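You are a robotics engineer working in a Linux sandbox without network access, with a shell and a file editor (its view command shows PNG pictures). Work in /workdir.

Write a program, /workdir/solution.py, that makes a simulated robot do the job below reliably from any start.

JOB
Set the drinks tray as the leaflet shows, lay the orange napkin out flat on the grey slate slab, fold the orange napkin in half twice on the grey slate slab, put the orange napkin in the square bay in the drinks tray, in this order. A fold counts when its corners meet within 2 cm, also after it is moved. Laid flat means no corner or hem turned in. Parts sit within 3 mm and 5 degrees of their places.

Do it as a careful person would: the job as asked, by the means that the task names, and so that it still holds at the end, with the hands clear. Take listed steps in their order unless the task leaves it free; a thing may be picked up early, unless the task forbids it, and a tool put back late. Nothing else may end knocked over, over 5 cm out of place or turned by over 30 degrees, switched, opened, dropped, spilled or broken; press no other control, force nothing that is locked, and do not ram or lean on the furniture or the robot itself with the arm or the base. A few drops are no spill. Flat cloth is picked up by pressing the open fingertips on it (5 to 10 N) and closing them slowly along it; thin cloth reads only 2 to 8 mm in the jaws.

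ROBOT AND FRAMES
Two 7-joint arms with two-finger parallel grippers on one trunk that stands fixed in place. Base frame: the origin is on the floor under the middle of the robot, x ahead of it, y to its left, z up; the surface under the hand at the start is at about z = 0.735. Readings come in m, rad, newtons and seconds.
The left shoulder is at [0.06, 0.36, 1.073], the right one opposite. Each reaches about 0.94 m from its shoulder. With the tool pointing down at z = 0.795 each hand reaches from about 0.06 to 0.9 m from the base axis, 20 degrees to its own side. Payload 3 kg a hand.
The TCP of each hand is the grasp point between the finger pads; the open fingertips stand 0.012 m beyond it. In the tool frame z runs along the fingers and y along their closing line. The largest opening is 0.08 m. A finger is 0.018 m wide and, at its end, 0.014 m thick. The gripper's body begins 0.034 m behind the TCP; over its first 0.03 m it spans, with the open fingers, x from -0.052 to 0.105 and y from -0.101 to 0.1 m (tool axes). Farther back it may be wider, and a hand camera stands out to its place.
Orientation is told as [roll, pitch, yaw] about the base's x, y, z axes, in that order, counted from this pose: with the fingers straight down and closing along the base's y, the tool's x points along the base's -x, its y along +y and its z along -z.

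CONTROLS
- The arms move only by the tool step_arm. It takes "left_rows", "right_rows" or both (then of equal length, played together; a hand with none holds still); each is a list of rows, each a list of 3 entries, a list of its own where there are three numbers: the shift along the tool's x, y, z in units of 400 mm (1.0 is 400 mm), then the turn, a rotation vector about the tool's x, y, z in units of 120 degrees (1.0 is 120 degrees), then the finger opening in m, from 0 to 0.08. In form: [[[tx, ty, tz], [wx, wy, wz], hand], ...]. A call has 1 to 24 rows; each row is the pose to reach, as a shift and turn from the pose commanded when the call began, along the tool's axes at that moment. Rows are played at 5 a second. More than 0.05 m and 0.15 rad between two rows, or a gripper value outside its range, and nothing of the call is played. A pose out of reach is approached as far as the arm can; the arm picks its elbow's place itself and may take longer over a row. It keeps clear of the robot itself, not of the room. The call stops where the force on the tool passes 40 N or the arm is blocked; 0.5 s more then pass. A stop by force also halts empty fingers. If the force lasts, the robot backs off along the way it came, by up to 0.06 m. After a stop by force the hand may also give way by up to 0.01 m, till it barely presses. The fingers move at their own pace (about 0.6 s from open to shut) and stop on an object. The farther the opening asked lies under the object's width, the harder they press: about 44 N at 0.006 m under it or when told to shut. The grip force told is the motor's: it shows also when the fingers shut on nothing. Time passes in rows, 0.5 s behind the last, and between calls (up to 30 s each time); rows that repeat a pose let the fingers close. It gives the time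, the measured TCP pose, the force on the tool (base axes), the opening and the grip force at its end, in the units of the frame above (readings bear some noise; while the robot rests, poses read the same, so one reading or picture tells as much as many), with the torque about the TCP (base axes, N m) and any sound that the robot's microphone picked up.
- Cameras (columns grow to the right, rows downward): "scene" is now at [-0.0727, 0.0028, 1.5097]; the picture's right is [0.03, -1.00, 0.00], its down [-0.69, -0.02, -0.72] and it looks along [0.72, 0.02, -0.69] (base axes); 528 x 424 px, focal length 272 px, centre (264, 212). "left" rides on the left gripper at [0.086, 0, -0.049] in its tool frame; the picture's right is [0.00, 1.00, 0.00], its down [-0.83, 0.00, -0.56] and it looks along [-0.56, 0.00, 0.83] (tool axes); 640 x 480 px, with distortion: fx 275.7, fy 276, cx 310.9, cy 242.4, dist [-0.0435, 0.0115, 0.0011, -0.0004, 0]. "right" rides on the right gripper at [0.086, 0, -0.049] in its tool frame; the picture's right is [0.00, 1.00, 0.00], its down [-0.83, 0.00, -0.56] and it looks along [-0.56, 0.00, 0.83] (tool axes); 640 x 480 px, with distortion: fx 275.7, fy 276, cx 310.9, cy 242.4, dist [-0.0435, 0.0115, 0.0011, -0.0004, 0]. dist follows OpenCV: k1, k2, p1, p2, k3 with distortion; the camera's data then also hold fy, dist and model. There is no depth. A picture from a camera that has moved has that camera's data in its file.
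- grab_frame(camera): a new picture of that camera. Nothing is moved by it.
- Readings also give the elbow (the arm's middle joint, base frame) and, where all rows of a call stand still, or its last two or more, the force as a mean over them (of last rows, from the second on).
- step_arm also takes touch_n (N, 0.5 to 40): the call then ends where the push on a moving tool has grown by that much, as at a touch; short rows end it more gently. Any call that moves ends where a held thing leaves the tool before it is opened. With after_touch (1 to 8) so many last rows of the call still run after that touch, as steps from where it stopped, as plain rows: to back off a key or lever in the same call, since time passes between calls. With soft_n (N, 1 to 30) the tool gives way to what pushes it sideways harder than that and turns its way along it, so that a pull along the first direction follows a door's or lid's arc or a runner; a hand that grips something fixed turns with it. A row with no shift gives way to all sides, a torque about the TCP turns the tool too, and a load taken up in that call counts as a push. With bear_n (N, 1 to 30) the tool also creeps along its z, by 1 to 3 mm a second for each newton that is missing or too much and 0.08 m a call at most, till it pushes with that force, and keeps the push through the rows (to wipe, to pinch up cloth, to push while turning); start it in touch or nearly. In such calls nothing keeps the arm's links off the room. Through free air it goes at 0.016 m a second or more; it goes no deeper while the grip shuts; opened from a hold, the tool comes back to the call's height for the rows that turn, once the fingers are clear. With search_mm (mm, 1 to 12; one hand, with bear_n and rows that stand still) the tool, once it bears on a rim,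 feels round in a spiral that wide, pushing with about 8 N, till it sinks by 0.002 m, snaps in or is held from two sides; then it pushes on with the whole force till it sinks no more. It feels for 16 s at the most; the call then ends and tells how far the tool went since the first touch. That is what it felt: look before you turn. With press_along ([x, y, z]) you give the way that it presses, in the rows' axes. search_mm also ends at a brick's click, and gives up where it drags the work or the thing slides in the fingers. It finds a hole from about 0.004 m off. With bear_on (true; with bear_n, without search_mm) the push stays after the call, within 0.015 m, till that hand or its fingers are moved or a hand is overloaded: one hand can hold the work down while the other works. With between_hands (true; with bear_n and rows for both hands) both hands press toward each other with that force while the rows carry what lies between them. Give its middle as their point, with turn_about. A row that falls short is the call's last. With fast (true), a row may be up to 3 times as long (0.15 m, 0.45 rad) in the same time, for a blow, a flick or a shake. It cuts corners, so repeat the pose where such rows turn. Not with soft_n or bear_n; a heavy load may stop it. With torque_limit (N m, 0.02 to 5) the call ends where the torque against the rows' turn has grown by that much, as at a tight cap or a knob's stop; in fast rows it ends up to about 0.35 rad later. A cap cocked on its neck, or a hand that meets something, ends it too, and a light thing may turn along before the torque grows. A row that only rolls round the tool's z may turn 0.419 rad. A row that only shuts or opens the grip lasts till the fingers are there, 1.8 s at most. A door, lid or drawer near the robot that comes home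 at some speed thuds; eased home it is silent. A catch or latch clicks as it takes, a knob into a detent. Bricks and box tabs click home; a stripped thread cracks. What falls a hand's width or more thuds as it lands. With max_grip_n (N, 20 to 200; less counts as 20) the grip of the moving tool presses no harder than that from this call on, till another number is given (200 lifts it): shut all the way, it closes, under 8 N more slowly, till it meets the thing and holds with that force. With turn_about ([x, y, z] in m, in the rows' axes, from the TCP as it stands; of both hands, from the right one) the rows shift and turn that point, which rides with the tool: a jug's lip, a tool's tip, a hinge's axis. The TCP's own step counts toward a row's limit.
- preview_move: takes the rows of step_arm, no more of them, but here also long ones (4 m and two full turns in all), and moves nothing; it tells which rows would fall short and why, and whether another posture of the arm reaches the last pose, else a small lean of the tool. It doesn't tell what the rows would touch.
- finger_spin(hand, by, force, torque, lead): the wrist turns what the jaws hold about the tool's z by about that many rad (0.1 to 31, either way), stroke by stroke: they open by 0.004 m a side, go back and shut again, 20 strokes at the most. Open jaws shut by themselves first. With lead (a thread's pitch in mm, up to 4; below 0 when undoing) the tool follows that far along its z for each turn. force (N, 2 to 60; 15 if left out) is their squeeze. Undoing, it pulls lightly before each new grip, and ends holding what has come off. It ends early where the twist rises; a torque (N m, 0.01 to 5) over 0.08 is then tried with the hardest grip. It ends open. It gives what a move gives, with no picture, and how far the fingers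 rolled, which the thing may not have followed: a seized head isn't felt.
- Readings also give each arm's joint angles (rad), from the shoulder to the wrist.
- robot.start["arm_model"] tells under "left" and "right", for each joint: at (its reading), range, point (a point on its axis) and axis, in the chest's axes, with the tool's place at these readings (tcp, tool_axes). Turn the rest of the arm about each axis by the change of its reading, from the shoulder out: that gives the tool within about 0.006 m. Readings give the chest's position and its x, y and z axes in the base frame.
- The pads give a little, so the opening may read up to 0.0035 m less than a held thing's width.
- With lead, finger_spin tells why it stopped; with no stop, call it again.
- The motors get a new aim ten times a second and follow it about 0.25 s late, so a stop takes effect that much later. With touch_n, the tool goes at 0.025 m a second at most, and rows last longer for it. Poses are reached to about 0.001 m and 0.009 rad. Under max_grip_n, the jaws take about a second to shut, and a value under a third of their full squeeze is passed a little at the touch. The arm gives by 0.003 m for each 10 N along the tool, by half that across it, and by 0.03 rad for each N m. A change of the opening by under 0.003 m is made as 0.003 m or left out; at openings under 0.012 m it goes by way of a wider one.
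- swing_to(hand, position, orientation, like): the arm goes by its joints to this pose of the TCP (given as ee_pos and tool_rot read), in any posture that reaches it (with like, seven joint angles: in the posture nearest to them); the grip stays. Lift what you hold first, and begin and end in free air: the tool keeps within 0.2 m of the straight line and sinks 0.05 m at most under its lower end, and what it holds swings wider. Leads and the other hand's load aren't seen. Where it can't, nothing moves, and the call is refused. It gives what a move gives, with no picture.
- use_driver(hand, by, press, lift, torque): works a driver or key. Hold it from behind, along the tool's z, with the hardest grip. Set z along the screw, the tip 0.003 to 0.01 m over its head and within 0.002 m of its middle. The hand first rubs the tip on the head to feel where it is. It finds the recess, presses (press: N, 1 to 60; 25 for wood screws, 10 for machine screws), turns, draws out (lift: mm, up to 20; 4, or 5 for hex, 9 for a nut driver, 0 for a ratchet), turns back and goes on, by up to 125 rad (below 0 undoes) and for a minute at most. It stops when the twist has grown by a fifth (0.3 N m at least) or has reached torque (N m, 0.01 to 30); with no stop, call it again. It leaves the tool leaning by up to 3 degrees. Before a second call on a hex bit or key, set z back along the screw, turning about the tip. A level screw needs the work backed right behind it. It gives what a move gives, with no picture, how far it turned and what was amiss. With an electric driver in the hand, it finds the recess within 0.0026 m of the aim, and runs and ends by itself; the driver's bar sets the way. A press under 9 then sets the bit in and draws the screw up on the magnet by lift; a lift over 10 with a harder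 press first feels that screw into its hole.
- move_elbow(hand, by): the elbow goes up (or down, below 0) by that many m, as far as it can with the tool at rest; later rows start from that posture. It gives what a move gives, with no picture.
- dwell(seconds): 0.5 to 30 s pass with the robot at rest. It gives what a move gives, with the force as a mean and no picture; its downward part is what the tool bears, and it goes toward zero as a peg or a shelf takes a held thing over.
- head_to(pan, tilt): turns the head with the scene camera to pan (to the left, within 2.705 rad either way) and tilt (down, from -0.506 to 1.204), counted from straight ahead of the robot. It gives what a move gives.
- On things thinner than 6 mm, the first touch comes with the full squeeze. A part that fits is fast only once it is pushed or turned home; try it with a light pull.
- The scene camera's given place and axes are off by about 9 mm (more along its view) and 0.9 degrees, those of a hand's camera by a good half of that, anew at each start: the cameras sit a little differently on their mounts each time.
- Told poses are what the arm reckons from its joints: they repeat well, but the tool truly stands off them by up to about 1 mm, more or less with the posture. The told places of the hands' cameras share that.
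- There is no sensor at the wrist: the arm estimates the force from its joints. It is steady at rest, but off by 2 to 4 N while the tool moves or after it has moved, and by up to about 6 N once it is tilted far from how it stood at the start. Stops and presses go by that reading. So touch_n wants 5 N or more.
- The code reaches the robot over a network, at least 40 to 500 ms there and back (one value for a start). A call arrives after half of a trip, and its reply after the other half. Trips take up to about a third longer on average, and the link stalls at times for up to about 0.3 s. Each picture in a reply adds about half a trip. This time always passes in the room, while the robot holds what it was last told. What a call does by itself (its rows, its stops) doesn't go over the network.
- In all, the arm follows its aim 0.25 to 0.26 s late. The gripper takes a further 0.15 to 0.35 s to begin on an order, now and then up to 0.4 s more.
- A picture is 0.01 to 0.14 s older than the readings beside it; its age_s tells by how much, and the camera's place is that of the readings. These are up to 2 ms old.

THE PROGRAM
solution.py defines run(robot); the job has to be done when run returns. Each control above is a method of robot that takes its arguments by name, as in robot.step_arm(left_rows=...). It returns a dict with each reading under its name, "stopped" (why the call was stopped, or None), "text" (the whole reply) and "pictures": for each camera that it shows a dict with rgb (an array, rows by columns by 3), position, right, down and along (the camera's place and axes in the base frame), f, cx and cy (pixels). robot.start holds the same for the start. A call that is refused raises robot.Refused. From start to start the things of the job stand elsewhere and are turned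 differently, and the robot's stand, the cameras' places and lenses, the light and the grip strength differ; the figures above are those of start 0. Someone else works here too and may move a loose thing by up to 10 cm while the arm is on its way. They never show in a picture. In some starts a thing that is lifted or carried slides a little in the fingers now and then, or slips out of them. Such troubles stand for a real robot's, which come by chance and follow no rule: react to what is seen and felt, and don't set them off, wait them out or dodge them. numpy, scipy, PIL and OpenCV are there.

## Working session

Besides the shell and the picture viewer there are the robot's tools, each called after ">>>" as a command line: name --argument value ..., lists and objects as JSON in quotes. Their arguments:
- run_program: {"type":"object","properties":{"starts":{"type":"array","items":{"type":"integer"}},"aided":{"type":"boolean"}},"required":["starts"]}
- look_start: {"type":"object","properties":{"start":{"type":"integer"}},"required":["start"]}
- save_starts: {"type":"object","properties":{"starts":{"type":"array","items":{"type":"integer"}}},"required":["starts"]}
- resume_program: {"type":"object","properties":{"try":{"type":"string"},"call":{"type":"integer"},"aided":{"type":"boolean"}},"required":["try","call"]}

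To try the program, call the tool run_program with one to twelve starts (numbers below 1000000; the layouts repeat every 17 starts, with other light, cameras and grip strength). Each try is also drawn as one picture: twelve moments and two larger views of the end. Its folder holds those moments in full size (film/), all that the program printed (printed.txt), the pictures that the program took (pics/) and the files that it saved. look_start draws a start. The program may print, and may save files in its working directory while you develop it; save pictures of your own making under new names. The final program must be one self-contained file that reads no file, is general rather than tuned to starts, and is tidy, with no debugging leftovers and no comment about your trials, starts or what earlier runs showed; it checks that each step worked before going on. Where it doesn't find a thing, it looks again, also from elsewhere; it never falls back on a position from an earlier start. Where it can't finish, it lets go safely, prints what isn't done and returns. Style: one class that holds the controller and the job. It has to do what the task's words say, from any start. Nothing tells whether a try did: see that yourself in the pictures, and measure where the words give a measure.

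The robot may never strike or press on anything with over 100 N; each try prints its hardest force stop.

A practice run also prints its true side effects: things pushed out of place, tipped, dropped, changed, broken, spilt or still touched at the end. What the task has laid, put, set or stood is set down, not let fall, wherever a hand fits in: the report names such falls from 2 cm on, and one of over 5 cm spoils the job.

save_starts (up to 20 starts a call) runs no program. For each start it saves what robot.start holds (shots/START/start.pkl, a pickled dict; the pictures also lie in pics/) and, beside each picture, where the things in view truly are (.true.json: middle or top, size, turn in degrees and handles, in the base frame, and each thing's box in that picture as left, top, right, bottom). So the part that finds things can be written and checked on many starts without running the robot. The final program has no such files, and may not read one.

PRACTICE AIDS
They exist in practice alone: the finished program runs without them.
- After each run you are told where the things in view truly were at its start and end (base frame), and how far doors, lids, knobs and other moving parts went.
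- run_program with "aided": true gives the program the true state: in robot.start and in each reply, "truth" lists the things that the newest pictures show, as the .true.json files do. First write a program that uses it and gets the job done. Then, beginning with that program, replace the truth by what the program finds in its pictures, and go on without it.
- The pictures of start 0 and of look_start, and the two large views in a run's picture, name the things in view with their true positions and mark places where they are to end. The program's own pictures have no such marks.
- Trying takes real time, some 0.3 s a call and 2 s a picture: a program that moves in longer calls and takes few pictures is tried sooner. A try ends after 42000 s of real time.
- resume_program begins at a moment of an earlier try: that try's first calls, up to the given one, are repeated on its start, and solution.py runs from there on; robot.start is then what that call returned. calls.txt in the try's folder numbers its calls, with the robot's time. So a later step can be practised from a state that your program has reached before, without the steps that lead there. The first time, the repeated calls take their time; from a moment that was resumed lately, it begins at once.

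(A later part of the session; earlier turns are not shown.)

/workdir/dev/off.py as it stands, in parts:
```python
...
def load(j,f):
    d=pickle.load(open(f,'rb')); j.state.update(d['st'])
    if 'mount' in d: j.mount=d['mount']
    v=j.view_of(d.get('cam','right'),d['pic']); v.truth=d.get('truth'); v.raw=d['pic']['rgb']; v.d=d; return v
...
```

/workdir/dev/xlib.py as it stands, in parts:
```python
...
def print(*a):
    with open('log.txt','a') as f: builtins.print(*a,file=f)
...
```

View /workdir/v/a.png

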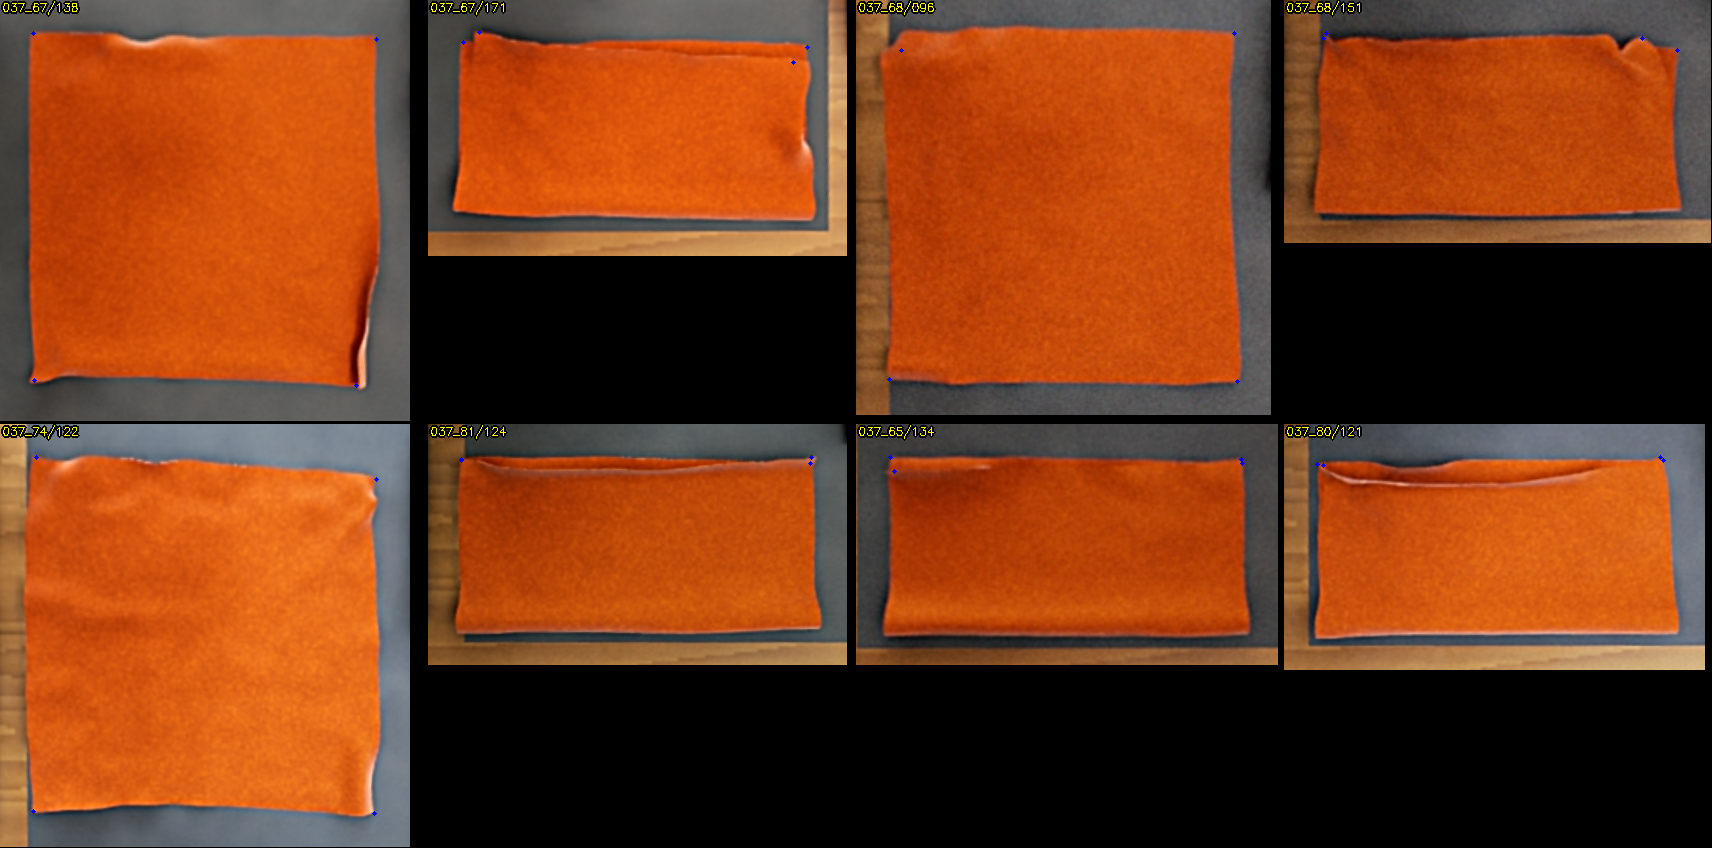

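```bash
cd /workdir
cat dev/off.py; cat > dev/t_moved.py <<'E'
# when did tray parts move after the tray was set
import pickle,glob,sys,numpy as np
for r in sys.argv[1:]:
    last={}; fs=sorted(glob.glob(f'/workdir/runs/{r}/*.pkl')); first=min([i for i,f in enumerate(fs) if f.endswith('top.pkl')],default=len(fs))
    for f in fs[first-8:]:
        for t in pickle.load(open(f,'rb'))['truth'] or []:
            if 'napkin' in t['name'] or 'centre' not in t: continue
            c=np.array(t['centre'])
            if t['name'] in last and np.linalg.norm(c-last[t['name']][0])>0.0016: print(r,last[t['name']][1],f.split('/')[-1],t['name'],last[t['name']][0],c,t.get('tilt'))
            last[t['name']]=c,f.split('/')[-1]
E
python3 dev/t_moved.py 037_start{65,66,67,68,70,74,80,81}
```

```text
import glob,pickle,sys,os
src=''.join(open(f).read() for f in sorted(glob.glob('/workdir/dev/p[0-9]*.py')))
open('/tmp/sol_off.py','w').write(src)
exec(compile(src,'/tmp/sol_off.py','exec'),globals())
np.set_printoptions(precision=4,suppress=True,linewidth=200)
SURVEY=[0,1,19,3,5,6,24,9,10,28,12,13]
def job():
    return DrinksTrayJob(SimpleNamespace(start=pickle.load(open('/workdir/shots/0/start.pkl','rb'))))
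def load(j,f):
    d=pickle.load(open(f,'rb')); j.state.update(d['st'])
    if 'mount' in d: j.mount=d['mount']
    v=j.view_of(d.get('cam','right'),d['pic']); v.truth=d.get('truth'); v.raw=d['pic']['rgb']; v.d=d; return v
def truth(vs,name):
    o={}
    for v in vs:
        for t in v.truth:
            if t['name'].endswith(name): o[str(t)]=t
    return list(o.values())
def save(ims,cols,out='/workdir/v/a.png',sc=1):
    ims=[np.clip(i,0,255).astype(np.uint8) for i in ims]
    ims=[np.dstack([i]*3) if i.ndim==2 else i for i in ims]
    H=max(i.shape[0] for i in ims);W=max(i.shape[1] for i in ims)
    ims=[cv2.copyMakeBorder(i,0,H-i.shape[0]+1,0,W-i.shape[1]+1,0) for i in ims]
    while len(ims)%cols: ims.append(ims[0]*0)
    im=np.vstack([np.hstack(ims[i:i+cols]) for i in range(0,len(ims),cols)])[:,:,::-1]
    if sc!=1: im=cv2.resize(im,None,fx=sc,fy=sc,interpolation=cv2.INTER_AREA if sc<1 else cv2.INTER_CUBIC)
    cv2.imwrite(out,im)
def label(im,t):
    im=np.ascontiguousarray(np.clip(im,0,255).astype(np.uint8)); cv2.putText(im,t,(2,11),0,0.38,(0,0,0),3); cv2.putText(im,t,(2,11),0,0.38,(255,255,0),1); return im
NAMES={'decanter':'decanter','stopper':'glass stopper','pot':'olive pot','lid':'pot lid','glass':'liqueur glass','ring':'stopper ring'}
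def trueparts(j,vs):
    return [j.part(k,[*t['centre'][:2],t['foot_top_z'][0]]) for k,n in NAMES.items() for t in truth(vs,n)]
def survey(s):
    cal=pickle.load(open('/workdir/dev/cal.pkl','rb'))
    j=job(); j.mount=cal[s][0]; j.tray=cal[s][1]['right']
    vs=[load(j,f) for f in sorted(glob.glob(f'/workdir/runs/006_start{s}/*.pkl'))]
    j.balance_colours(vs[:5]); j.balance_colours(vs[5:8])
    return j,vs
def full(f):
    j=job(); d=pickle.load(open(f,'rb'))
    j.white=d['white']; j.tray=d['tray']; j.parts=d['parts']; j.held=d['held']
    return j,load(j,f)
def dots(im,P,c,sc=1):
    for q in P: cv2.circle(im,tuple(np.round(np.clip((q+0.5)*sc-0.5,-9999,9999)).astype(int).tolist()),1 if sc>1.5 else 0,c,-1)
def overlay(j,v,parts=None,sc=1):
    im=cv2.resize(v.raw,None,fx=sc,fy=sc,interpolation=cv2.INTER_CUBIC)
    for p in (j.parts+([j.carried(v.camera)] if j.held.get(v.camera) else []) if parts is None else parts):
        try: dots(im,j.outline(v,p)[1],(255,0,255),sc)
        except Exception as e: pass
    P=j.tray_edges(v,False)[0]; dots(im,j.project(v,at(j.on_tray(P),P[:,2])),(0,255,255),sc)
    return im
def G(p): return sorted(glob.glob('/workdir/runs/'+p))
037_start65 084sv.pkl 084sv.pkl green liqueur glass [ 0.869 -0.226  0.77 ] [ 0.74  -0.235  0.77 ] 0
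037_start65 084sv.pkl 084sv.pkl green liqueur glass [ 0.74  -0.235  0.77 ] [ 0.8   -0.175  0.77 ] 0
037_start65 084sv.pkl 084sv.pkl green liqueur glass [ 0.8   -0.175  0.77 ] [ 0.736 -0.179  0.77 ] 0
037_start65 084sv.pkl 084sv.pkl green liqueur glass [ 0.736 -0.179  0.77 ] [ 0.863 -0.17   0.77 ] 0
037_start65 084sv.pkl 084sv.pkl green liqueur glass [ 0.863 -0.17   0.77 ] [ 0.804 -0.23   0.77 ] 0
037_start65 084sv.pkl 085sv.pkl green liqueur glass [ 0.804 -0.23   0.77 ] [ 0.869 -0.226  0.77 ] 0
037_start65 085sv.pkl 085sv.pkl green liqueur glass [ 0.869 -0.226  0.77 ] [ 0.74  -0.235  0.77 ] 0
037_start65 085sv.pkl 085sv.pkl green liqueur glass [ 0.74  -0.235  0.77 ] [ 0.8   -0.175  0.77 ] 0
037_start65 085sv.pkl 085sv.pkl green liqueur glass [ 0.8   -0.175  0.77 ] [ 0.736 -0.179  0.77 ] 0
037_start65 085sv.pkl 085sv.pkl green liqueur glass [ 0.736 -0.179  0.77 ] [ 0.863 -0.17   0.77 ] 0
037_start65 085sv.pkl 085sv.pkl green liqueur glass [ 0.863 -0.17   0.77 ] [ 0.804 -0.23   0.77 ] 0
037_start65 085sv.pkl 086sv.pkl green liqueur glass [ 0.804 -0.23   0.77 ] [ 0.869 -0.226  0.77 ] 0
037_start65 086sv.pkl 086sv.pkl green liqueur glass [ 0.869 -0.226  0.77 ] [ 0.74  -0.235  0.77 ] 0
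037_start65 086sv.pkl 086sv.pkl green liqueur glass [ 0.74  -0.235  0.77 ] [ 0.8   -0.175  0.77 ] 0
037_start65 086sv.pkl 086sv.pkl green liqueur glass [ 0.8   -0.175  0.77 ] [ 0.736 -0.179  0.77 ] 0
037_start65 086sv.pkl 086sv.pkl green liqueur glass [ 0.736 -0.179  0.77 ] [ 0.863 -0.17   0.77 ] 0
037_start65 086sv.pkl 086sv.pkl green liqueur glass [ 0.863 -0.17   0.77 ] [ 0.804 -0.23   0.77 ] 0
037_start65 086sv.pkl 087sv.pkl green liqueur glass [ 0.804 -0.23   0.77 ] [ 0.869 -0.226  0.77 ] 0
037_start65 087sv.pkl 087sv.pkl green liqueur glass [ 0.869 -0.226  0.77 ] [ 0.74  -0.235  0.77 ] 0
037_start65 087sv.pkl 087sv.pkl green liqueur glass [ 0.74  -0.235  0.77 ] [ 0.8   -0.175  0.77 ] 0
037_start65 087sv.pkl 087sv.pkl green liqueur glass [ 0.8   -0.175  0.77 ] [ 0.736 -0.179  0.77 ] 0
037_start65 087sv.pkl 087sv.pkl green liqueur glass [ 0.736 -0.179  0.77 ] [ 0.863 -0.17   0.77 ] 0
037_start65 087sv.pkl 087sv.pkl green liqueur glass [ 0.863 -0.17   0.77 ] [ 0.804 -0.23   0.77 ] 0
037_start65 087sv.pkl 088sv.pkl green liqueur glass [ 0.804 -0.23   0.77 ] [ 0.869 -0.226  0.77 ] 0
037_start65 088sv.pkl 088sv.pkl green liqueur glass [ 0.869 -0.226  0.77 ] [ 0.74  -0.235  0.77 ] 0
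037_start65 088sv.pkl 088sv.pkl green liqueur glass [ 0.74  -0.235  0.77 ] [ 0.8   -0.175  0.77 ] 0
037_start65 088sv.pkl 088sv.pkl green liqueur glass [ 0.8   -0.175  0.77 ] [ 0.736 -0.179  0.77 ] 0
037_start65 088sv.pkl 088sv.pkl green liqueur glass [ 0.736 -0.179  0.77 ] [ 0.863 -0.17   0.77 ] 0
037_start65 088sv.pkl 088sv.pkl green liqueur glass [ 0.863 -0.17   0.77 ] [ 0.804 -0.23   0.77 ] 0
037_start65 088sv.pkl 089sv.pkl green liqueur glass [ 0.804 -0.23   0.77 ] [ 0.869 -0.226  0.77 ] 0
037_start65 089sv.pkl 089sv.pkl green liqueur glass [ 0.869 -0.226  0.77 ] [ 0.74  -0.235  0.77 ] 0
037_start65 089sv.pkl 089sv.pkl green liqueur glass [ 0.74  -0.235  0.77 ] [ 0.8   -0.175  0.77 ] 0
037_start65 089sv.pkl 089sv.pkl green liqueur glass [ 0.8   -0.175  0.77 ] [ 0.736 -0.179  0.77 ] 0
037_start65 089sv.pkl 089sv.pkl green liqueur glass [ 0.736 -0.179  0.77 ] [ 0.863 -0.17   0.77 ] 0
037_start65 089sv.pkl 089sv.pkl green liqueur glass [ 0.863 -0.17   0.77 ] [ 0.804 -0.23   0.77 ] 0
037_start65 089sv.pkl 090sv.pkl green liqueur glass [ 0.804 -0.23   0.77 ] [ 0.869 -0.226  0.77 ] 0
037_start65 090sv.pkl 090sv.pkl green liqueur glass [ 0.869 -0.226  0.77 ] [ 0.74  -0.235  0.77 ] 0
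037_start65 090sv.pkl 090sv.pkl green liqueur glass [ 0.74  -0.235  0.77 ] [ 0.8   -0.175  0.77 ] 0
037_start65 090sv.pkl 090sv.pkl green liqueur glass [ 0.8   -0.175  0.77 ] [ 0.736 -0.179  0.77 ] 0
037_start65 090sv.pkl 090sv.pkl green liqueur glass [ 0.736 -0.179  0.77 ] [ 0.863 -0.17   0.77 ] 0
037_start65 090sv.pkl 090sv.pkl green liqueur glass [ 0.863 -0.17   0.77 ] [ 0.804 -0.23   0.77 ] 0
037_start65 090sv.pkl 091sv.pkl green liqueur glass [ 0.804 -0.23   0.77 ] [ 0.869 -0.226  0.77 ] 0
037_start65 091sv.pkl 091sv.pkl green liqueur glass [ 0.869 -0.226  0.77 ] [ 0.74  -0.235  0.77 ] 0
037_start65 091sv.pkl 091sv.pkl green liqueur glass [ 0.74  -0.235  0.77 ] [ 0.8   -0.175  0.77 ] 0
037_start65 091sv.pkl 091sv.pkl green liqueur glass [ 0.8   -0.175  0.77 ] [ 0.736 -0.179  0.77 ] 0
037_start65 091sv.pkl 091sv.pkl green liqueur glass [ 0.736 -0.179  0.77 ] [ 0.863 -0.17   0.77 ] 0
037_start65 091sv.pkl 091sv.pkl green liqueur glass [ 0.863 -0.17   0.77 ] [ 0.804 -0.23   0.77 ] 0
037_start65 091sv.pkl 091sv.pkl brass acorn cap [0.785 0.515 0.747] [0.84  0.515 0.747] 0
037_start65 091sv.pkl 092top.pkl green liqueur glass [ 0.804 -0.23   0.77 ] [ 0.869 -0.226  0.77 ] 0
037_start65 092top.pkl 092top.pkl green liqueur glass [ 0.869 -0.226  0.77 ] [ 0.74  -0.235  0.77 ] 0
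037_start65 092top.pkl 092top.pkl green liqueur glass [ 0.74  -0.235  0.77 ] [ 0.8   -0.175  0.77 ] 0
037_start65 092top.pkl 092top.pkl green liqueur glass [ 0.8   -0.175  0.77 ] [ 0.736 -0.179  0.77 ] 0
037_start65 092top.pkl 092top.pkl green liqueur glass [ 0.736 -0.179  0.77 ] [ 0.863 -0.17   0.77 ] 0
037_start65 092top.pkl 092top.pkl green liqueur glass [ 0.863 -0.17   0.77 ] [ 0.804 -0.23   0.77 ] 0
037_start65 091sv.pkl 092top.pkl brass acorn cap [0.84  0.515 0.747] [0.785 0.515 0.747] 0
037_start65 092top.pkl 092top.pkl brass acorn cap [0.785 0.515 0.747] [0.84  0.515 0.747] 0
037_start65 092top.pkl 093mid.pkl green liqueur glass [ 0.804 -0.23   0.77 ] [ 0.869 -0.226  0.77 ] 0
037_start65 093mid.pkl 093mid.pkl green liqueur glass [ 0.869 -0.226  0.77 ] [ 0.74  -0.235  0.77 ] 0
037_start65 093mid.pkl 093mid.pkl green liqueur glass [ 0.74  -0.235  0.77 ] [ 0.8   -0.175  0.77 ] 0
037_start65 093mid.pkl 093mid.pkl green liqueur glass [ 0.8   -0.175  0.77 ] [ 0.736 -0.179  0.77 ] 0
037_start65 093mid.pkl 093mid.pkl green liqueur glass [ 0.736 -0.179  0.77 ] [ 0.863 -0.17   0.77 ] 0
037_start65 093mid.pkl 093mid.pkl green liqueur glass [ 0.863 -0.17   0.77 ] [ 0.804 -0.23   0.77 ] 0
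037_start65 092top.pkl 093mid.pkl brass acorn cap [0.84  0.515 0.747] [0.785 0.515 0.747] 0
037_start65 093mid.pkl 094low.pkl green liqueur glass [ 0.804 -0.23   0.77 ] [ 0.869 -0.226  0.77 ] 0
037_start65 094low.pkl 094low.pkl green liqueur glass [ 0.869 -0.226  0.77 ] [ 0.74  -0.235  0.77 ] 0
037_start65 094low.pkl 094low.pkl green liqueur glass [ 0.74  -0.235  0.77 ] [ 0.8   -0.175  0.77 ] 0
037_start65 094low.pkl 094low.pkl green liqueur glass [ 0.8   -0.175  0.77 ] [ 0.736 -0.179  0.77 ] 0
037_start65 094low.pkl 094low.pkl green liqueur glass [ 0.736 -0.179  0.77 ] [ 0.863 -0.17   0.77 ] 0
037_start65 094low.pkl 094low.pkl green liqueur glass [ 0.863 -0.17   0.77 ] [ 0.804 -0.23   0.77 ] 0
037_start65 094low.pkl 095hang.pkl green liqueur glass [ 0.804 -0.23   0.77 ] [ 0.869 -0.226  0.77 ] 0
037_start65 095hang.pkl 095hang.pkl green liqueur glass [ 0.869 -0.226  0.77 ] [ 0.8   -0.175  0.77 ] 0
037_start65 095hang.pkl 095hang.pkl green liqueur glass [ 0.8   -0.175  0.77 ] [ 0.736 -0.179  0.77 ] 0
037_start65 095hang.pkl 095hang.pkl green liqueur glass [ 0.736 -0.179  0.77 ] [ 0.863 -0.17   0.77 ] 0
037_start65 095hang.pkl 095hang.pkl brass acorn cap [0.785 0.515 0.747] [0.785 0.565 0.747] 0
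037_start65 095hang.pkl 095hang.pkl brass acorn cap [0.785 0.565 0.747] [0.84  0.515 0.747] 0
037_start65 095hang.pkl 095hang.pkl brass acorn cap [0.84  0.515 0.747] [0.84  0.565 0.747] 0
037_start65 095hang.pkl 096mid.pkl green liqueur glass [ 0.863 -0.17   0.77 ] [ 0.869 -0.226  0.77 ] 0
037_start65 096mid.pkl 096mid.pkl green liqueur glass [ 0.869 -0.226  0.77 ] [ 0.8   -0.175  0.77 ] 0
037_start65 096mid.pkl 096mid.pkl green liqueur glass [ 0.8   -0.175  0.77 ] [ 0.736 -0.179  0.77 ] 0
037_start65 096mid.pkl 096mid.pkl green liqueur glass [ 0.736 -0.179  0.77 ] [ 0.863 -0.17   0.77 ] 0
037_start65 095hang.pkl 096mid.pkl brass acorn cap [0.84  0.565 0.747] [0.785 0.515 0.747] 0
037_start65 096mid.pkl 096mid.pkl brass acorn cap [0.785 0.515 0.747] [0.785 0.565 0.747] 0
037_start65 096mid.pkl 096mid.pkl brass acorn cap [0.785 0.565 0.747] [0.84  0.515 0.747] 0
037_start65 096mid.pkl 097low.pkl green liqueur glass [ 0.863 -0.17   0.77 ] [ 0.869 -0.226  0.77 ] 0
037_start65 097low.pkl 097low.pkl green liqueur glass [ 0.869 -0.226  0.77 ] [ 0.8   -0.175  0.77 ] 0
037_start65 097low.pkl 097low.pkl green liqueur glass [ 0.8   -0.175  0.77 ] [ 0.736 -0.179  0.77 ] 0
037_start65 097low.pkl 097low.pkl green liqueur glass [ 0.736 -0.179  0.77 ] [ 0.863 -0.17   0.77 ] 0
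037_start65 096mid.pkl 097low.pkl brass acorn cap [0.84  0.515 0.747] [0.785 0.515 0.747] 0
037_start65 097low.pkl 097low.pkl brass acorn cap [0.785 0.515 0.747] [0.785 0.565 0.747] 0
037_start65 097low.pkl 098hang.pkl green liqueur glass [ 0.863 -0.17   0.77 ] [ 0.869 -0.226  0.77 ] 0
037_start65 098hang.pkl 098hang.pkl green liqueur glass [ 0.869 -0.226  0.77 ] [ 0.8   -0.175  0.77 ] 0
037_start65 098hang.pkl 098hang.pkl green liqueur glass [ 0.8   -0.175  0.77 ] [ 0.736 -0.179  0.77 ] 0
037_start65 098hang.pkl 098hang.pkl green liqueur glass [ 0.736 -0.179  0.77 ] [ 0.863 -0.17   0.77 ] 0
037_start65 097low.pkl 098hang.pkl brass acorn cap [0.785 0.565 0.747] [0.785 0.515 0.747] 0
037_start65 098hang.pkl 098hang.pkl brass acorn cap [0.785 0.515 0.747] [0.785 0.565 0.747] 0
037_start65 098hang.pkl 099top.pkl green liqueur glass [ 0.863 -0.17   0.77 ] [ 0.869 -0.226  0.77 ] 0
037_start65 099top.pkl 099top.pkl green liqueur glass [ 0.869 -0.226  0.77 ] [ 0.8   -0.175  0.77 ] 0
037_start65 099top.pkl 099top.pkl green liqueur glass [ 0.8   -0.175  0.77 ] [ 0.736 -0.179  0.77 ] 0
037_start65 099top.pkl 099top.pkl green liqueur glass [ 0.736 -0.179  0.77 ] [ 0.863 -0.17   0.77 ] 0
037_start65 098hang.pkl 099top.pkl brass acorn cap [0.785 0.565 0.747] [0.785 0.515 0.747] 0
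037_start65 099top.pkl 099top.pkl brass acorn cap [0.785 0.515 0.747] [0.84  0.515 0.747] 0
037_start65 099top.pkl 099top.pkl brass acorn cap [0.84  0.515 0.747] [0.785 0.565 0.747] 0
037_start65 099top.pkl 099top.pkl brass acorn cap [0.785 0.565 0.747] [0.84  0.565 0.747] 0
037_start65 099top.pkl 100top.pkl green liqueur glass [ 0.863 -0.17   0.77 ] [ 0.869 -0.226  0.77 ] 0
037_start65 100top.pkl 100top.pkl green liqueur glass [ 0.869 -0.226  0.77 ] [ 0.8   -0.175  0.77 ] 0
037_start65 100top.pkl 100top.pkl green liqueur glass [ 0.8   -0.175  0.77 ] [ 0.736 -0.179  0.77 ] 0
037_start65 100top.pkl 100top.pkl green liqueur glass [ 0.736 -0.179  0.77 ] [ 0.863 -0.17   0.77 ] 0
037_start65 099top.pkl 100top.pkl brass acorn cap [0.84  0.565 0.747] [0.785 0.515 0.747] 0
037_start65 100top.pkl 100top.pkl brass acorn cap [0.785 0.515 0.747] [0.84  0.515 0.747] 0
037_start65 100top.pkl 100top.pkl brass acorn cap [0.84  0.515 0.747] [0.785 0.565 0.747] 0
037_start65 100top.pkl 100top.pkl brass acorn cap [0.785 0.565 0.747] [0.84  0.565 0.747] 0
037_start65 100top.pkl 101top.pkl green liqueur glass [ 0.863 -0.17   0.77 ] [ 0.869 -0.226  0.77 ] 0
037_start65 101top.pkl 101top.pkl green liqueur glass [ 0.869 -0.226  0.77 ] [ 0.8   -0.175  0.77 ] 0
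037_start65 101top.pkl 101top.pkl green liqueur glass [ 0.8   -0.175  0.77 ] [ 0.736 -0.179  0.77 ] 0
037_start65 101top.pkl 101top.pkl green liqueur glass [ 0.736 -0.179  0.77 ] [ 0.863 -0.17   0.77 ] 0
037_start65 100top.pkl 101top.pkl brass acorn cap [0.84  0.565 0.747] [0.785 0.515 0.747] 0
037_start65 101top.pkl 101top.pkl brass acorn cap [0.785 0.515 0.747] [0.84  0.515 0.747] 0
037_start65 101top.pkl 101top.pkl brass acorn cap [0.84  0.515 0.747] [0.785 0.565 0.747] 0
037_start65 101top.pkl 101top.pkl brass acorn cap [0.785 0.565 0.747] [0.84  0.565 0.747] 0
037_start65 101top.pkl 102study.pkl green liqueur glass [ 0.863 -0.17   0.77 ] [ 0.869 -0.226  0.77 ] 0
037_start65 102study.pkl 102study.pkl green liqueur glass [ 0.869 -0.226  0.77 ] [ 0.8   -0.175  0.77 ] 0
037_start65 102study.pkl 102study.pkl green liqueur glass [ 0.8   -0.175  0.77 ] [ 0.736 -0.179  0.77 ] 0
037_start65 102study.pkl 102study.pkl green liqueur glass [ 0.736 -0.179  0.77 ] [ 0.863 -0.17   0.77 ] 0
< truncated lines 176-3736 >
...] 0
037_start81 119top.pkl 120study.pkl green liqueur glass [0.797 0.003 0.77 ] [0.86  0.005 0.77 ] 0
037_start81 120study.pkl 120study.pkl green liqueur glass [0.86  0.005 0.77 ] [0.733 0.001 0.77 ] 0
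037_start81 120study.pkl 120study.pkl green liqueur glass [0.733 0.001 0.77 ] [0.858 0.062 0.77 ] 0
037_start81 120study.pkl 120study.pkl green liqueur glass [0.858 0.062 0.77 ] [0.795 0.06  0.77 ] 0
037_start81 120study.pkl 120study.pkl green liqueur glass [0.795 0.06  0.77 ] [0.729 0.056 0.77 ] 0
037_start81 120study.pkl 120study.pkl green liqueur glass [0.729 0.056 0.77 ] [0.797 0.003 0.77 ] 0
037_start81 120study.pkl 121mid.pkl green liqueur glass [0.797 0.003 0.77 ] [0.86  0.005 0.77 ] 0
037_start81 121mid.pkl 121mid.pkl green liqueur glass [0.86  0.005 0.77 ] [0.733 0.001 0.77 ] 0
037_start81 121mid.pkl 121mid.pkl green liqueur glass [0.733 0.001 0.77 ] [0.858 0.062 0.77 ] 0
037_start81 121mid.pkl 121mid.pkl green liqueur glass [0.858 0.062 0.77 ] [0.795 0.06  0.77 ] 0
037_start81 121mid.pkl 121mid.pkl green liqueur glass [0.795 0.06  0.77 ] [0.729 0.056 0.77 ] 0
037_start81 121mid.pkl 121mid.pkl green liqueur glass [0.729 0.056 0.77 ] [0.797 0.003 0.77 ] 0
037_start81 119top.pkl 121mid.pkl brass acorn cap [0.84  0.415 0.747] [0.785 0.415 0.747] 0
037_start81 121mid.pkl 122mid.pkl green liqueur glass [0.797 0.003 0.77 ] [0.86  0.005 0.77 ] 0
037_start81 122mid.pkl 122mid.pkl green liqueur glass [0.86  0.005 0.77 ] [0.733 0.001 0.77 ] 0
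037_start81 122mid.pkl 122mid.pkl green liqueur glass [0.733 0.001 0.77 ] [0.858 0.062 0.77 ] 0
037_start81 122mid.pkl 122mid.pkl green liqueur glass [0.858 0.062 0.77 ] [0.795 0.06  0.77 ] 0
037_start81 122mid.pkl 122mid.pkl green liqueur glass [0.795 0.06  0.77 ] [0.729 0.056 0.77 ] 0
037_start81 122mid.pkl 122mid.pkl green liqueur glass [0.729 0.056 0.77 ] [0.797 0.003 0.77 ] 0
037_start81 122mid.pkl 123study.pkl green liqueur glass [0.797 0.003 0.77 ] [0.86  0.005 0.77 ] 0
037_start81 123study.pkl 123study.pkl green liqueur glass [0.86  0.005 0.77 ] [0.733 0.001 0.77 ] 0
037_start81 123study.pkl 123study.pkl green liqueur glass [0.733 0.001 0.77 ] [0.858 0.062 0.77 ] 0
037_start81 123study.pkl 123study.pkl green liqueur glass [0.858 0.062 0.77 ] [0.795 0.06  0.77 ] 0
037_start81 123study.pkl 123study.pkl green liqueur glass [0.795 0.06  0.77 ] [0.729 0.056 0.77 ] 0
037_start81 123study.pkl 123study.pkl green liqueur glass [0.729 0.056 0.77 ] [0.797 0.003 0.77 ] 0
037_start81 123study.pkl 124top.pkl green liqueur glass [0.797 0.003 0.77 ] [0.86  0.005 0.77 ] 0
037_start81 124top.pkl 124top.pkl green liqueur glass [0.86  0.005 0.77 ] [0.733 0.001 0.77 ] 0
037_start81 124top.pkl 124top.pkl green liqueur glass [0.733 0.001 0.77 ] [0.858 0.062 0.77 ] 0
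037_start81 124top.pkl 124top.pkl green liqueur glass [0.858 0.062 0.77 ] [0.795 0.06  0.77 ] 0
037_start81 124top.pkl 124top.pkl green liqueur glass [0.795 0.06  0.77 ] [0.729 0.056 0.77 ] 0
037_start81 124top.pkl 124top.pkl green liqueur glass [0.729 0.056 0.77 ] [0.797 0.003 0.77 ] 0
037_start81 124top.pkl 124top.pkl brass acorn cap [0.785 0.415 0.747] [0.84  0.415 0.747] 0
037_start81 124top.pkl 125top.pkl green liqueur glass [0.797 0.003 0.77 ] [0.86  0.005 0.77 ] 0
037_start81 125top.pkl 125top.pkl green liqueur glass [0.86  0.005 0.77 ] [0.733 0.001 0.77 ] 0
037_start81 125top.pkl 125top.pkl green liqueur glass [0.733 0.001 0.77 ] [0.858 0.062 0.77 ] 0
037_start81 125top.pkl 125top.pkl green liqueur glass [0.858 0.062 0.77 ] [0.795 0.06  0.77 ] 0
037_start81 125top.pkl 125top.pkl green liqueur glass [0.795 0.06  0.77 ] [0.729 0.056 0.77 ] 0
037_start81 125top.pkl 125top.pkl green liqueur glass [0.729 0.056 0.77 ] [0.797 0.003 0.77 ] 0
037_start81 124top.pkl 125top.pkl brass acorn cap [0.84  0.415 0.747] [0.785 0.415 0.747] 0
037_start81 125top.pkl 125top.pkl brass acorn cap [0.785 0.415 0.747] [0.84  0.415 0.747] 0
037_start81 125top.pkl 126top.pkl green liqueur glass [0.797 0.003 0.77 ] [0.86  0.005 0.77 ] 0
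037_start81 126top.pkl 126top.pkl green liqueur glass [0.86  0.005 0.77 ] [0.733 0.001 0.77 ] 0
037_start81 126top.pkl 126top.pkl green liqueur glass [0.733 0.001 0.77 ] [0.858 0.062 0.77 ] 0
037_start81 126top.pkl 126top.pkl green liqueur glass [0.858 0.062 0.77 ] [0.795 0.06  0.77 ] 0
037_start81 126top.pkl 126top.pkl green liqueur glass [0.795 0.06  0.77 ] [0.729 0.056 0.77 ] 0
037_start81 126top.pkl 126top.pkl green liqueur glass [0.729 0.056 0.77 ] [0.797 0.003 0.77 ] 0
037_start81 125top.pkl 126top.pkl brass acorn cap [0.84  0.415 0.747] [0.785 0.415 0.747] 0
037_start81 126top.pkl 126top.pkl brass acorn cap [0.785 0.415 0.747] [0.84  0.415 0.747] 0
037_start81 126top.pkl 127top.pkl green liqueur glass [0.797 0.003 0.77 ] [0.86  0.005 0.77 ] 0
037_start81 127top.pkl 127top.pkl green liqueur glass [0.86  0.005 0.77 ] [0.733 0.001 0.77 ] 0
037_start81 127top.pkl 127top.pkl green liqueur glass [0.733 0.001 0.77 ] [0.858 0.062 0.77 ] 0
037_start81 127top.pkl 127top.pkl green liqueur glass [0.858 0.062 0.77 ] [0.795 0.06  0.77 ] 0
037_start81 127top.pkl 127top.pkl green liqueur glass [0.795 0.06  0.77 ] [0.729 0.056 0.77 ] 0
037_start81 127top.pkl 127top.pkl green liqueur glass [0.729 0.056 0.77 ] [0.797 0.003 0.77 ] 0
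037_start81 126top.pkl 127top.pkl brass acorn cap [0.84  0.415 0.747] [0.785 0.415 0.747] 0
037_start81 127top.pkl 127top.pkl brass acorn cap [0.785 0.415 0.747] [0.84  0.415 0.747] 0
037_start81 127top.pkl 128study.pkl green liqueur glass [0.797 0.003 0.77 ] [0.86  0.005 0.77 ] 0
037_start81 128study.pkl 128study.pkl green liqueur glass [0.86  0.005 0.77 ] [0.733 0.001 0.77 ] 0
037_start81 128study.pkl 128study.pkl green liqueur glass [0.733 0.001 0.77 ] [0.858 0.062 0.77 ] 0
037_start81 128study.pkl 128study.pkl green liqueur glass [0.858 0.062 0.77 ] [0.795 0.06  0.77 ] 0
037_start81 128study.pkl 128study.pkl green liqueur glass [0.795 0.06  0.77 ] [0.729 0.056 0.77 ] 0
037_start81 128study.pkl 128study.pkl green liqueur glass [0.729 0.056 0.77 ] [0.797 0.003 0.77 ] 0
037_start81 127top.pkl 128study.pkl brass acorn cap [0.84  0.415 0.747] [0.785 0.415 0.747] 0
037_start81 128study.pkl 129mid.pkl green liqueur glass [0.797 0.003 0.77 ] [0.86  0.005 0.77 ] 0
037_start81 129mid.pkl 129mid.pkl green liqueur glass [0.86  0.005 0.77 ] [0.733 0.001 0.77 ] 0
037_start81 129mid.pkl 129mid.pkl green liqueur glass [0.733 0.001 0.77 ] [0.858 0.062 0.77 ] 0
037_start81 129mid.pkl 129mid.pkl green liqueur glass [0.858 0.062 0.77 ] [0.795 0.06  0.77 ] 0
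037_start81 129mid.pkl 129mid.pkl green liqueur glass [0.795 0.06  0.77 ] [0.729 0.056 0.77 ] 0
037_start81 129mid.pkl 129mid.pkl green liqueur glass [0.729 0.056 0.77 ] [0.797 0.003 0.77 ] 0
037_start81 129mid.pkl 130mid.pkl green liqueur glass [0.797 0.003 0.77 ] [0.86  0.005 0.77 ] 0
037_start81 130mid.pkl 130mid.pkl green liqueur glass [0.86  0.005 0.77 ] [0.733 0.001 0.77 ] 0
037_start81 130mid.pkl 130mid.pkl green liqueur glass [0.733 0.001 0.77 ] [0.858 0.062 0.77 ] 0
037_start81 130mid.pkl 130mid.pkl green liqueur glass [0.858 0.062 0.77 ] [0.795 0.06  0.77 ] 0
037_start81 130mid.pkl 130mid.pkl green liqueur glass [0.795 0.06  0.77 ] [0.729 0.056 0.77 ] 0
037_start81 130mid.pkl 130mid.pkl green liqueur glass [0.729 0.056 0.77 ] [0.797 0.003 0.77 ] 0
037_start81 130mid.pkl 131study.pkl green liqueur glass [0.797 0.003 0.77 ] [0.86  0.005 0.77 ] 0
037_start81 131study.pkl 131study.pkl green liqueur glass [0.86  0.005 0.77 ] [0.733 0.001 0.77 ] 0
037_start81 131study.pkl 131study.pkl green liqueur glass [0.733 0.001 0.77 ] [0.858 0.062 0.77 ] 0
037_start81 131study.pkl 131study.pkl green liqueur glass [0.858 0.062 0.77 ] [0.795 0.06  0.77 ] 0
037_start81 131study.pkl 131study.pkl green liqueur glass [0.795 0.06  0.77 ] [0.729 0.056 0.77 ] 0
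037_start81 131study.pkl 131study.pkl green liqueur glass [0.729 0.056 0.77 ] [0.797 0.003 0.77 ] 0
037_start81 131study.pkl 132top.pkl green liqueur glass [0.797 0.003 0.77 ] [0.86  0.005 0.77 ] 0
037_start81 132top.pkl 132top.pkl green liqueur glass [0.86  0.005 0.77 ] [0.733 0.001 0.77 ] 0
037_start81 132top.pkl 132top.pkl green liqueur glass [0.733 0.001 0.77 ] [0.858 0.062 0.77 ] 0
037_start81 132top.pkl 132top.pkl green liqueur glass [0.858 0.062 0.77 ] [0.795 0.06  0.77 ] 0
037_start81 132top.pkl 132top.pkl green liqueur glass [0.795 0.06  0.77 ] [0.73  0.056 0.77 ] 0
037_start81 132top.pkl 132top.pkl green liqueur glass [0.73  0.056 0.77 ] [0.797 0.003 0.77 ] 0
037_start81 132top.pkl 132top.pkl brass acorn cap [0.785 0.415 0.747] [0.84  0.415 0.747] 0
037_start81 132top.pkl 133top.pkl green liqueur glass [0.797 0.003 0.77 ] [0.86  0.005 0.77 ] 0
037_start81 133top.pkl 133top.pkl green liqueur glass [0.86  0.005 0.77 ] [0.733 0.001 0.77 ] 0
037_start81 133top.pkl 133top.pkl green liqueur glass [0.733 0.001 0.77 ] [0.858 0.062 0.77 ] 0
037_start81 133top.pkl 133top.pkl green liqueur glass [0.858 0.062 0.77 ] [0.795 0.06  0.77 ] 0
037_start81 133top.pkl 133top.pkl green liqueur glass [0.795 0.06  0.77 ] [0.73  0.056 0.77 ] 0
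037_start81 133top.pkl 133top.pkl green liqueur glass [0.73  0.056 0.77 ] [0.797 0.003 0.77 ] 0
037_start81 132top.pkl 133top.pkl brass acorn cap [0.84  0.415 0.747] [0.785 0.415 0.747] 0
037_start81 133top.pkl 133top.pkl brass acorn cap [0.785 0.415 0.747] [0.84  0.415 0.747] 0
037_start81 133top.pkl 134top.pkl green liqueur glass [0.797 0.003 0.77 ] [0.86  0.005 0.77 ] 0
037_start81 134top.pkl 134top.pkl green liqueur glass [0.86  0.005 0.77 ] [0.733 0.001 0.77 ] 0
037_start81 134top.pkl 134top.pkl green liqueur glass [0.733 0.001 0.77 ] [0.858 0.062 0.77 ] 0
037_start81 134top.pkl 134top.pkl green liqueur glass [0.858 0.062 0.77 ] [0.795 0.06  0.77 ] 0
037_start81 134top.pkl 134top.pkl green liqueur glass [0.795 0.06  0.77 ] [0.73  0.056 0.77 ] 0
037_start81 134top.pkl 134top.pkl green liqueur glass [0.73  0.056 0.77 ] [0.797 0.003 0.77 ] 0
037_start81 133top.pkl 134top.pkl brass acorn cap [0.84  0.415 0.747] [0.785 0.415 0.747] 0
037_start81 134top.pkl 134top.pkl brass acorn cap [0.785 0.415 0.747] [0.84  0.415 0.747] 0
037_start81 134top.pkl 135study.pkl green liqueur glass [0.797 0.003 0.77 ] [0.86  0.005 0.77 ] 0
037_start81 135study.pkl 135study.pkl green liqueur glass [0.86  0.005 0.77 ] [0.733 0.001 0.77 ] 0
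037_start81 135study.pkl 135study.pkl green liqueur glass [0.733 0.001 0.77 ] [0.858 0.062 0.77 ] 0
037_start81 135study.pkl 135study.pkl green liqueur glass [0.858 0.062 0.77 ] [0.795 0.06  0.77 ] 0
037_start81 135study.pkl 135study.pkl green liqueur glass [0.795 0.06  0.77 ] [0.73  0.056 0.77 ] 0
037_start81 135study.pkl 135study.pkl green liqueur glass [0.73  0.056 0.77 ] [0.797 0.003 0.77 ] 0
037_start81 134top.pkl 135study.pkl brass acorn cap [0.84  0.415 0.747] [0.785 0.415 0.747] 0
037_start81 135study.pkl 136study.pkl green liqueur glass [0.797 0.003 0.77 ] [0.86  0.005 0.77 ] 0
037_start81 136study.pkl 136study.pkl green liqueur glass [0.86  0.005 0.77 ] [0.733 0.001 0.77 ] 0
037_start81 136study.pkl 136study.pkl green liqueur glass [0.733 0.001 0.77 ] [0.858 0.062 0.77 ] 0
037_start81 136study.pkl 136study.pkl green liqueur glass [0.858 0.062 0.77 ] [0.795 0.06  0.77 ] 0
037_start81 136study.pkl 136study.pkl green liqueur glass [0.795 0.06  0.77 ] [0.73  0.056 0.77 ] 0
037_start81 136study.pkl 136study.pkl green liqueur glass [0.73  0.056 0.77 ] [0.797 0.003 0.77 ] 0
037_start81 136study.pkl 137study.pkl green liqueur glass [0.797 0.003 0.77 ] [0.86  0.005 0.77 ] 0
037_start81 137study.pkl 137study.pkl green liqueur glass [0.86  0.005 0.77 ] [0.733 0.001 0.77 ] 0
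037_start81 137study.pkl 137study.pkl green liqueur glass [0.733 0.001 0.77 ] [0.858 0.062 0.77 ] 0
037_start81 137study.pkl 137study.pkl green liqueur glass [0.858 0.062 0.77 ] [0.795 0.06  0.77 ] 0
037_start81 137study.pkl 137study.pkl green liqueur glass [0.795 0.06  0.77 ] [0.73  0.056 0.77 ] 0
037_start81 137study.pkl 137study.pkl green liqueur glass [0.73  0.056 0.77 ] [0.797 0.003 0.77 ] 0
037_start81 137study.pkl 138study.pkl green liqueur glass [0.797 0.003 0.77 ] [0.86  0.005 0.77 ] 0
037_start81 138study.pkl 138study.pkl green liqueur glass [0.86  0.005 0.77 ] [0.733 0.001 0.77 ] 0
037_start81 138study.pkl 138study.pkl green liqueur glass [0.733 0.001 0.77 ] [0.858 0.062 0.77 ] 0
037_start81 138study.pkl 138study.pkl green liqueur glass [0.858 0.062 0.77 ] [0.795 0.06  0.77 ] 0
037_start81 138study.pkl 138study.pkl green liqueur glass [0.795 0.06  0.77 ] [0.73  0.056 0.77 ] 0
037_start81 138study.pkl 138study.pkl green liqueur glass [0.73  0.056 0.77 ] [0.797 0.003 0.77 ] 0
037_start81 138study.pkl 139study.pkl green liqueur glass [0.797 0.003 0.77 ] [0.86  0.005 0.77 ] 0
037_start81 139study.pkl 139study.pkl green liqueur glass [0.86  0.005 0.77 ] [0.733 0.001 0.77 ] 0
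037_start81 139study.pkl 139study.pkl green liqueur glass [0.733 0.001 0.77 ] [0.858 0.062 0.77 ] 0
037_start81 139study.pkl 139study.pkl green liqueur glass [0.858 0.062 0.77 ] [0.795 0.06  0.77 ] 0
037_start81 139study.pkl 139study.pkl green liqueur glass [0.795 0.06  0.77 ] [0.73  0.056 0.77 ] 0
037_start81 139study.pkl 139study.pkl green liqueur glass [0.73  0.056 0.77 ] [0.797 0.003 0.77 ] 0
037_start81 139study.pkl 140study.pkl green liqueur glass [0.797 0.003 0.77 ] [0.86  0.005 0.77 ] 0
037_start81 140study.pkl 140study.pkl green liqueur glass [0.86  0.005 0.77 ] [0.733 0.001 0.77 ] 0
037_start81 140study.pkl 140study.pkl green liqueur glass [0.733 0.001 0.77 ] [0.858 0.062 0.77 ] 0
037_start81 140study.pkl 140study.pkl green liqueur glass [0.858 0.062 0.77 ] [0.795 0.06  0.77 ] 0
037_start81 140study.pkl 140study.pkl green liqueur glass [0.795 0.06  0.77 ] [0.73  0.056 0.77 ] 0
037_start81 140study.pkl 140study.pkl green liqueur glass [0.73  0.056 0.77 ] [0.797 0.003 0.77 ] 0
037_start81 140study.pkl 141study.pkl green liqueur glass [0.797 0.003 0.77 ] [0.86  0.005 0.77 ] 0
037_start81 141study.pkl 141study.pkl green liqueur glass [0.86  0.005 0.77 ] [0.733 0.001 0.77 ] 0
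037_start81 141study.pkl 141study.pkl green liqueur glass [0.733 0.001 0.77 ] [0.858 0.062 0.77 ] 0
037_start81 141study.pkl 141study.pkl green liqueur glass [0.858 0.062 0.77 ] [0.795 0.06  0.77 ] 0
037_start81 141study.pkl 141study.pkl green liqueur glass [0.795 0.06  0.77 ] [0.73  0.056 0.77 ] 0
037_start81 141study.pkl 141study.pkl green liqueur glass [0.73  0.056 0.77 ] [0.797 0.003 0.77 ] 0
037_start81 141study.pkl 142bay.pkl green liqueur glass [0.797 0.003 0.77 ] [0.86  0.005 0.77 ] 0
037_start81 142bay.pkl 142bay.pkl green liqueur glass [0.86  0.005 0.77 ] [0.733 0.001 0.77 ] 0
037_start81 142bay.pkl 142bay.pkl green liqueur glass [0.733 0.001 0.77 ] [0.858 0.062 0.77 ] 0
037_start81 142bay.pkl 142bay.pkl green liqueur glass [0.858 0.062 0.77 ] [0.795 0.06  0.77 ] 0
037_start81 142bay.pkl 142bay.pkl green liqueur glass [0.795 0.06  0.77 ] [0.73  0.056 0.77 ] 0
037_start81 142bay.pkl 142bay.pkl green liqueur glass [0.73  0.056 0.77 ] [0.797 0.003 0.77 ] 0
```

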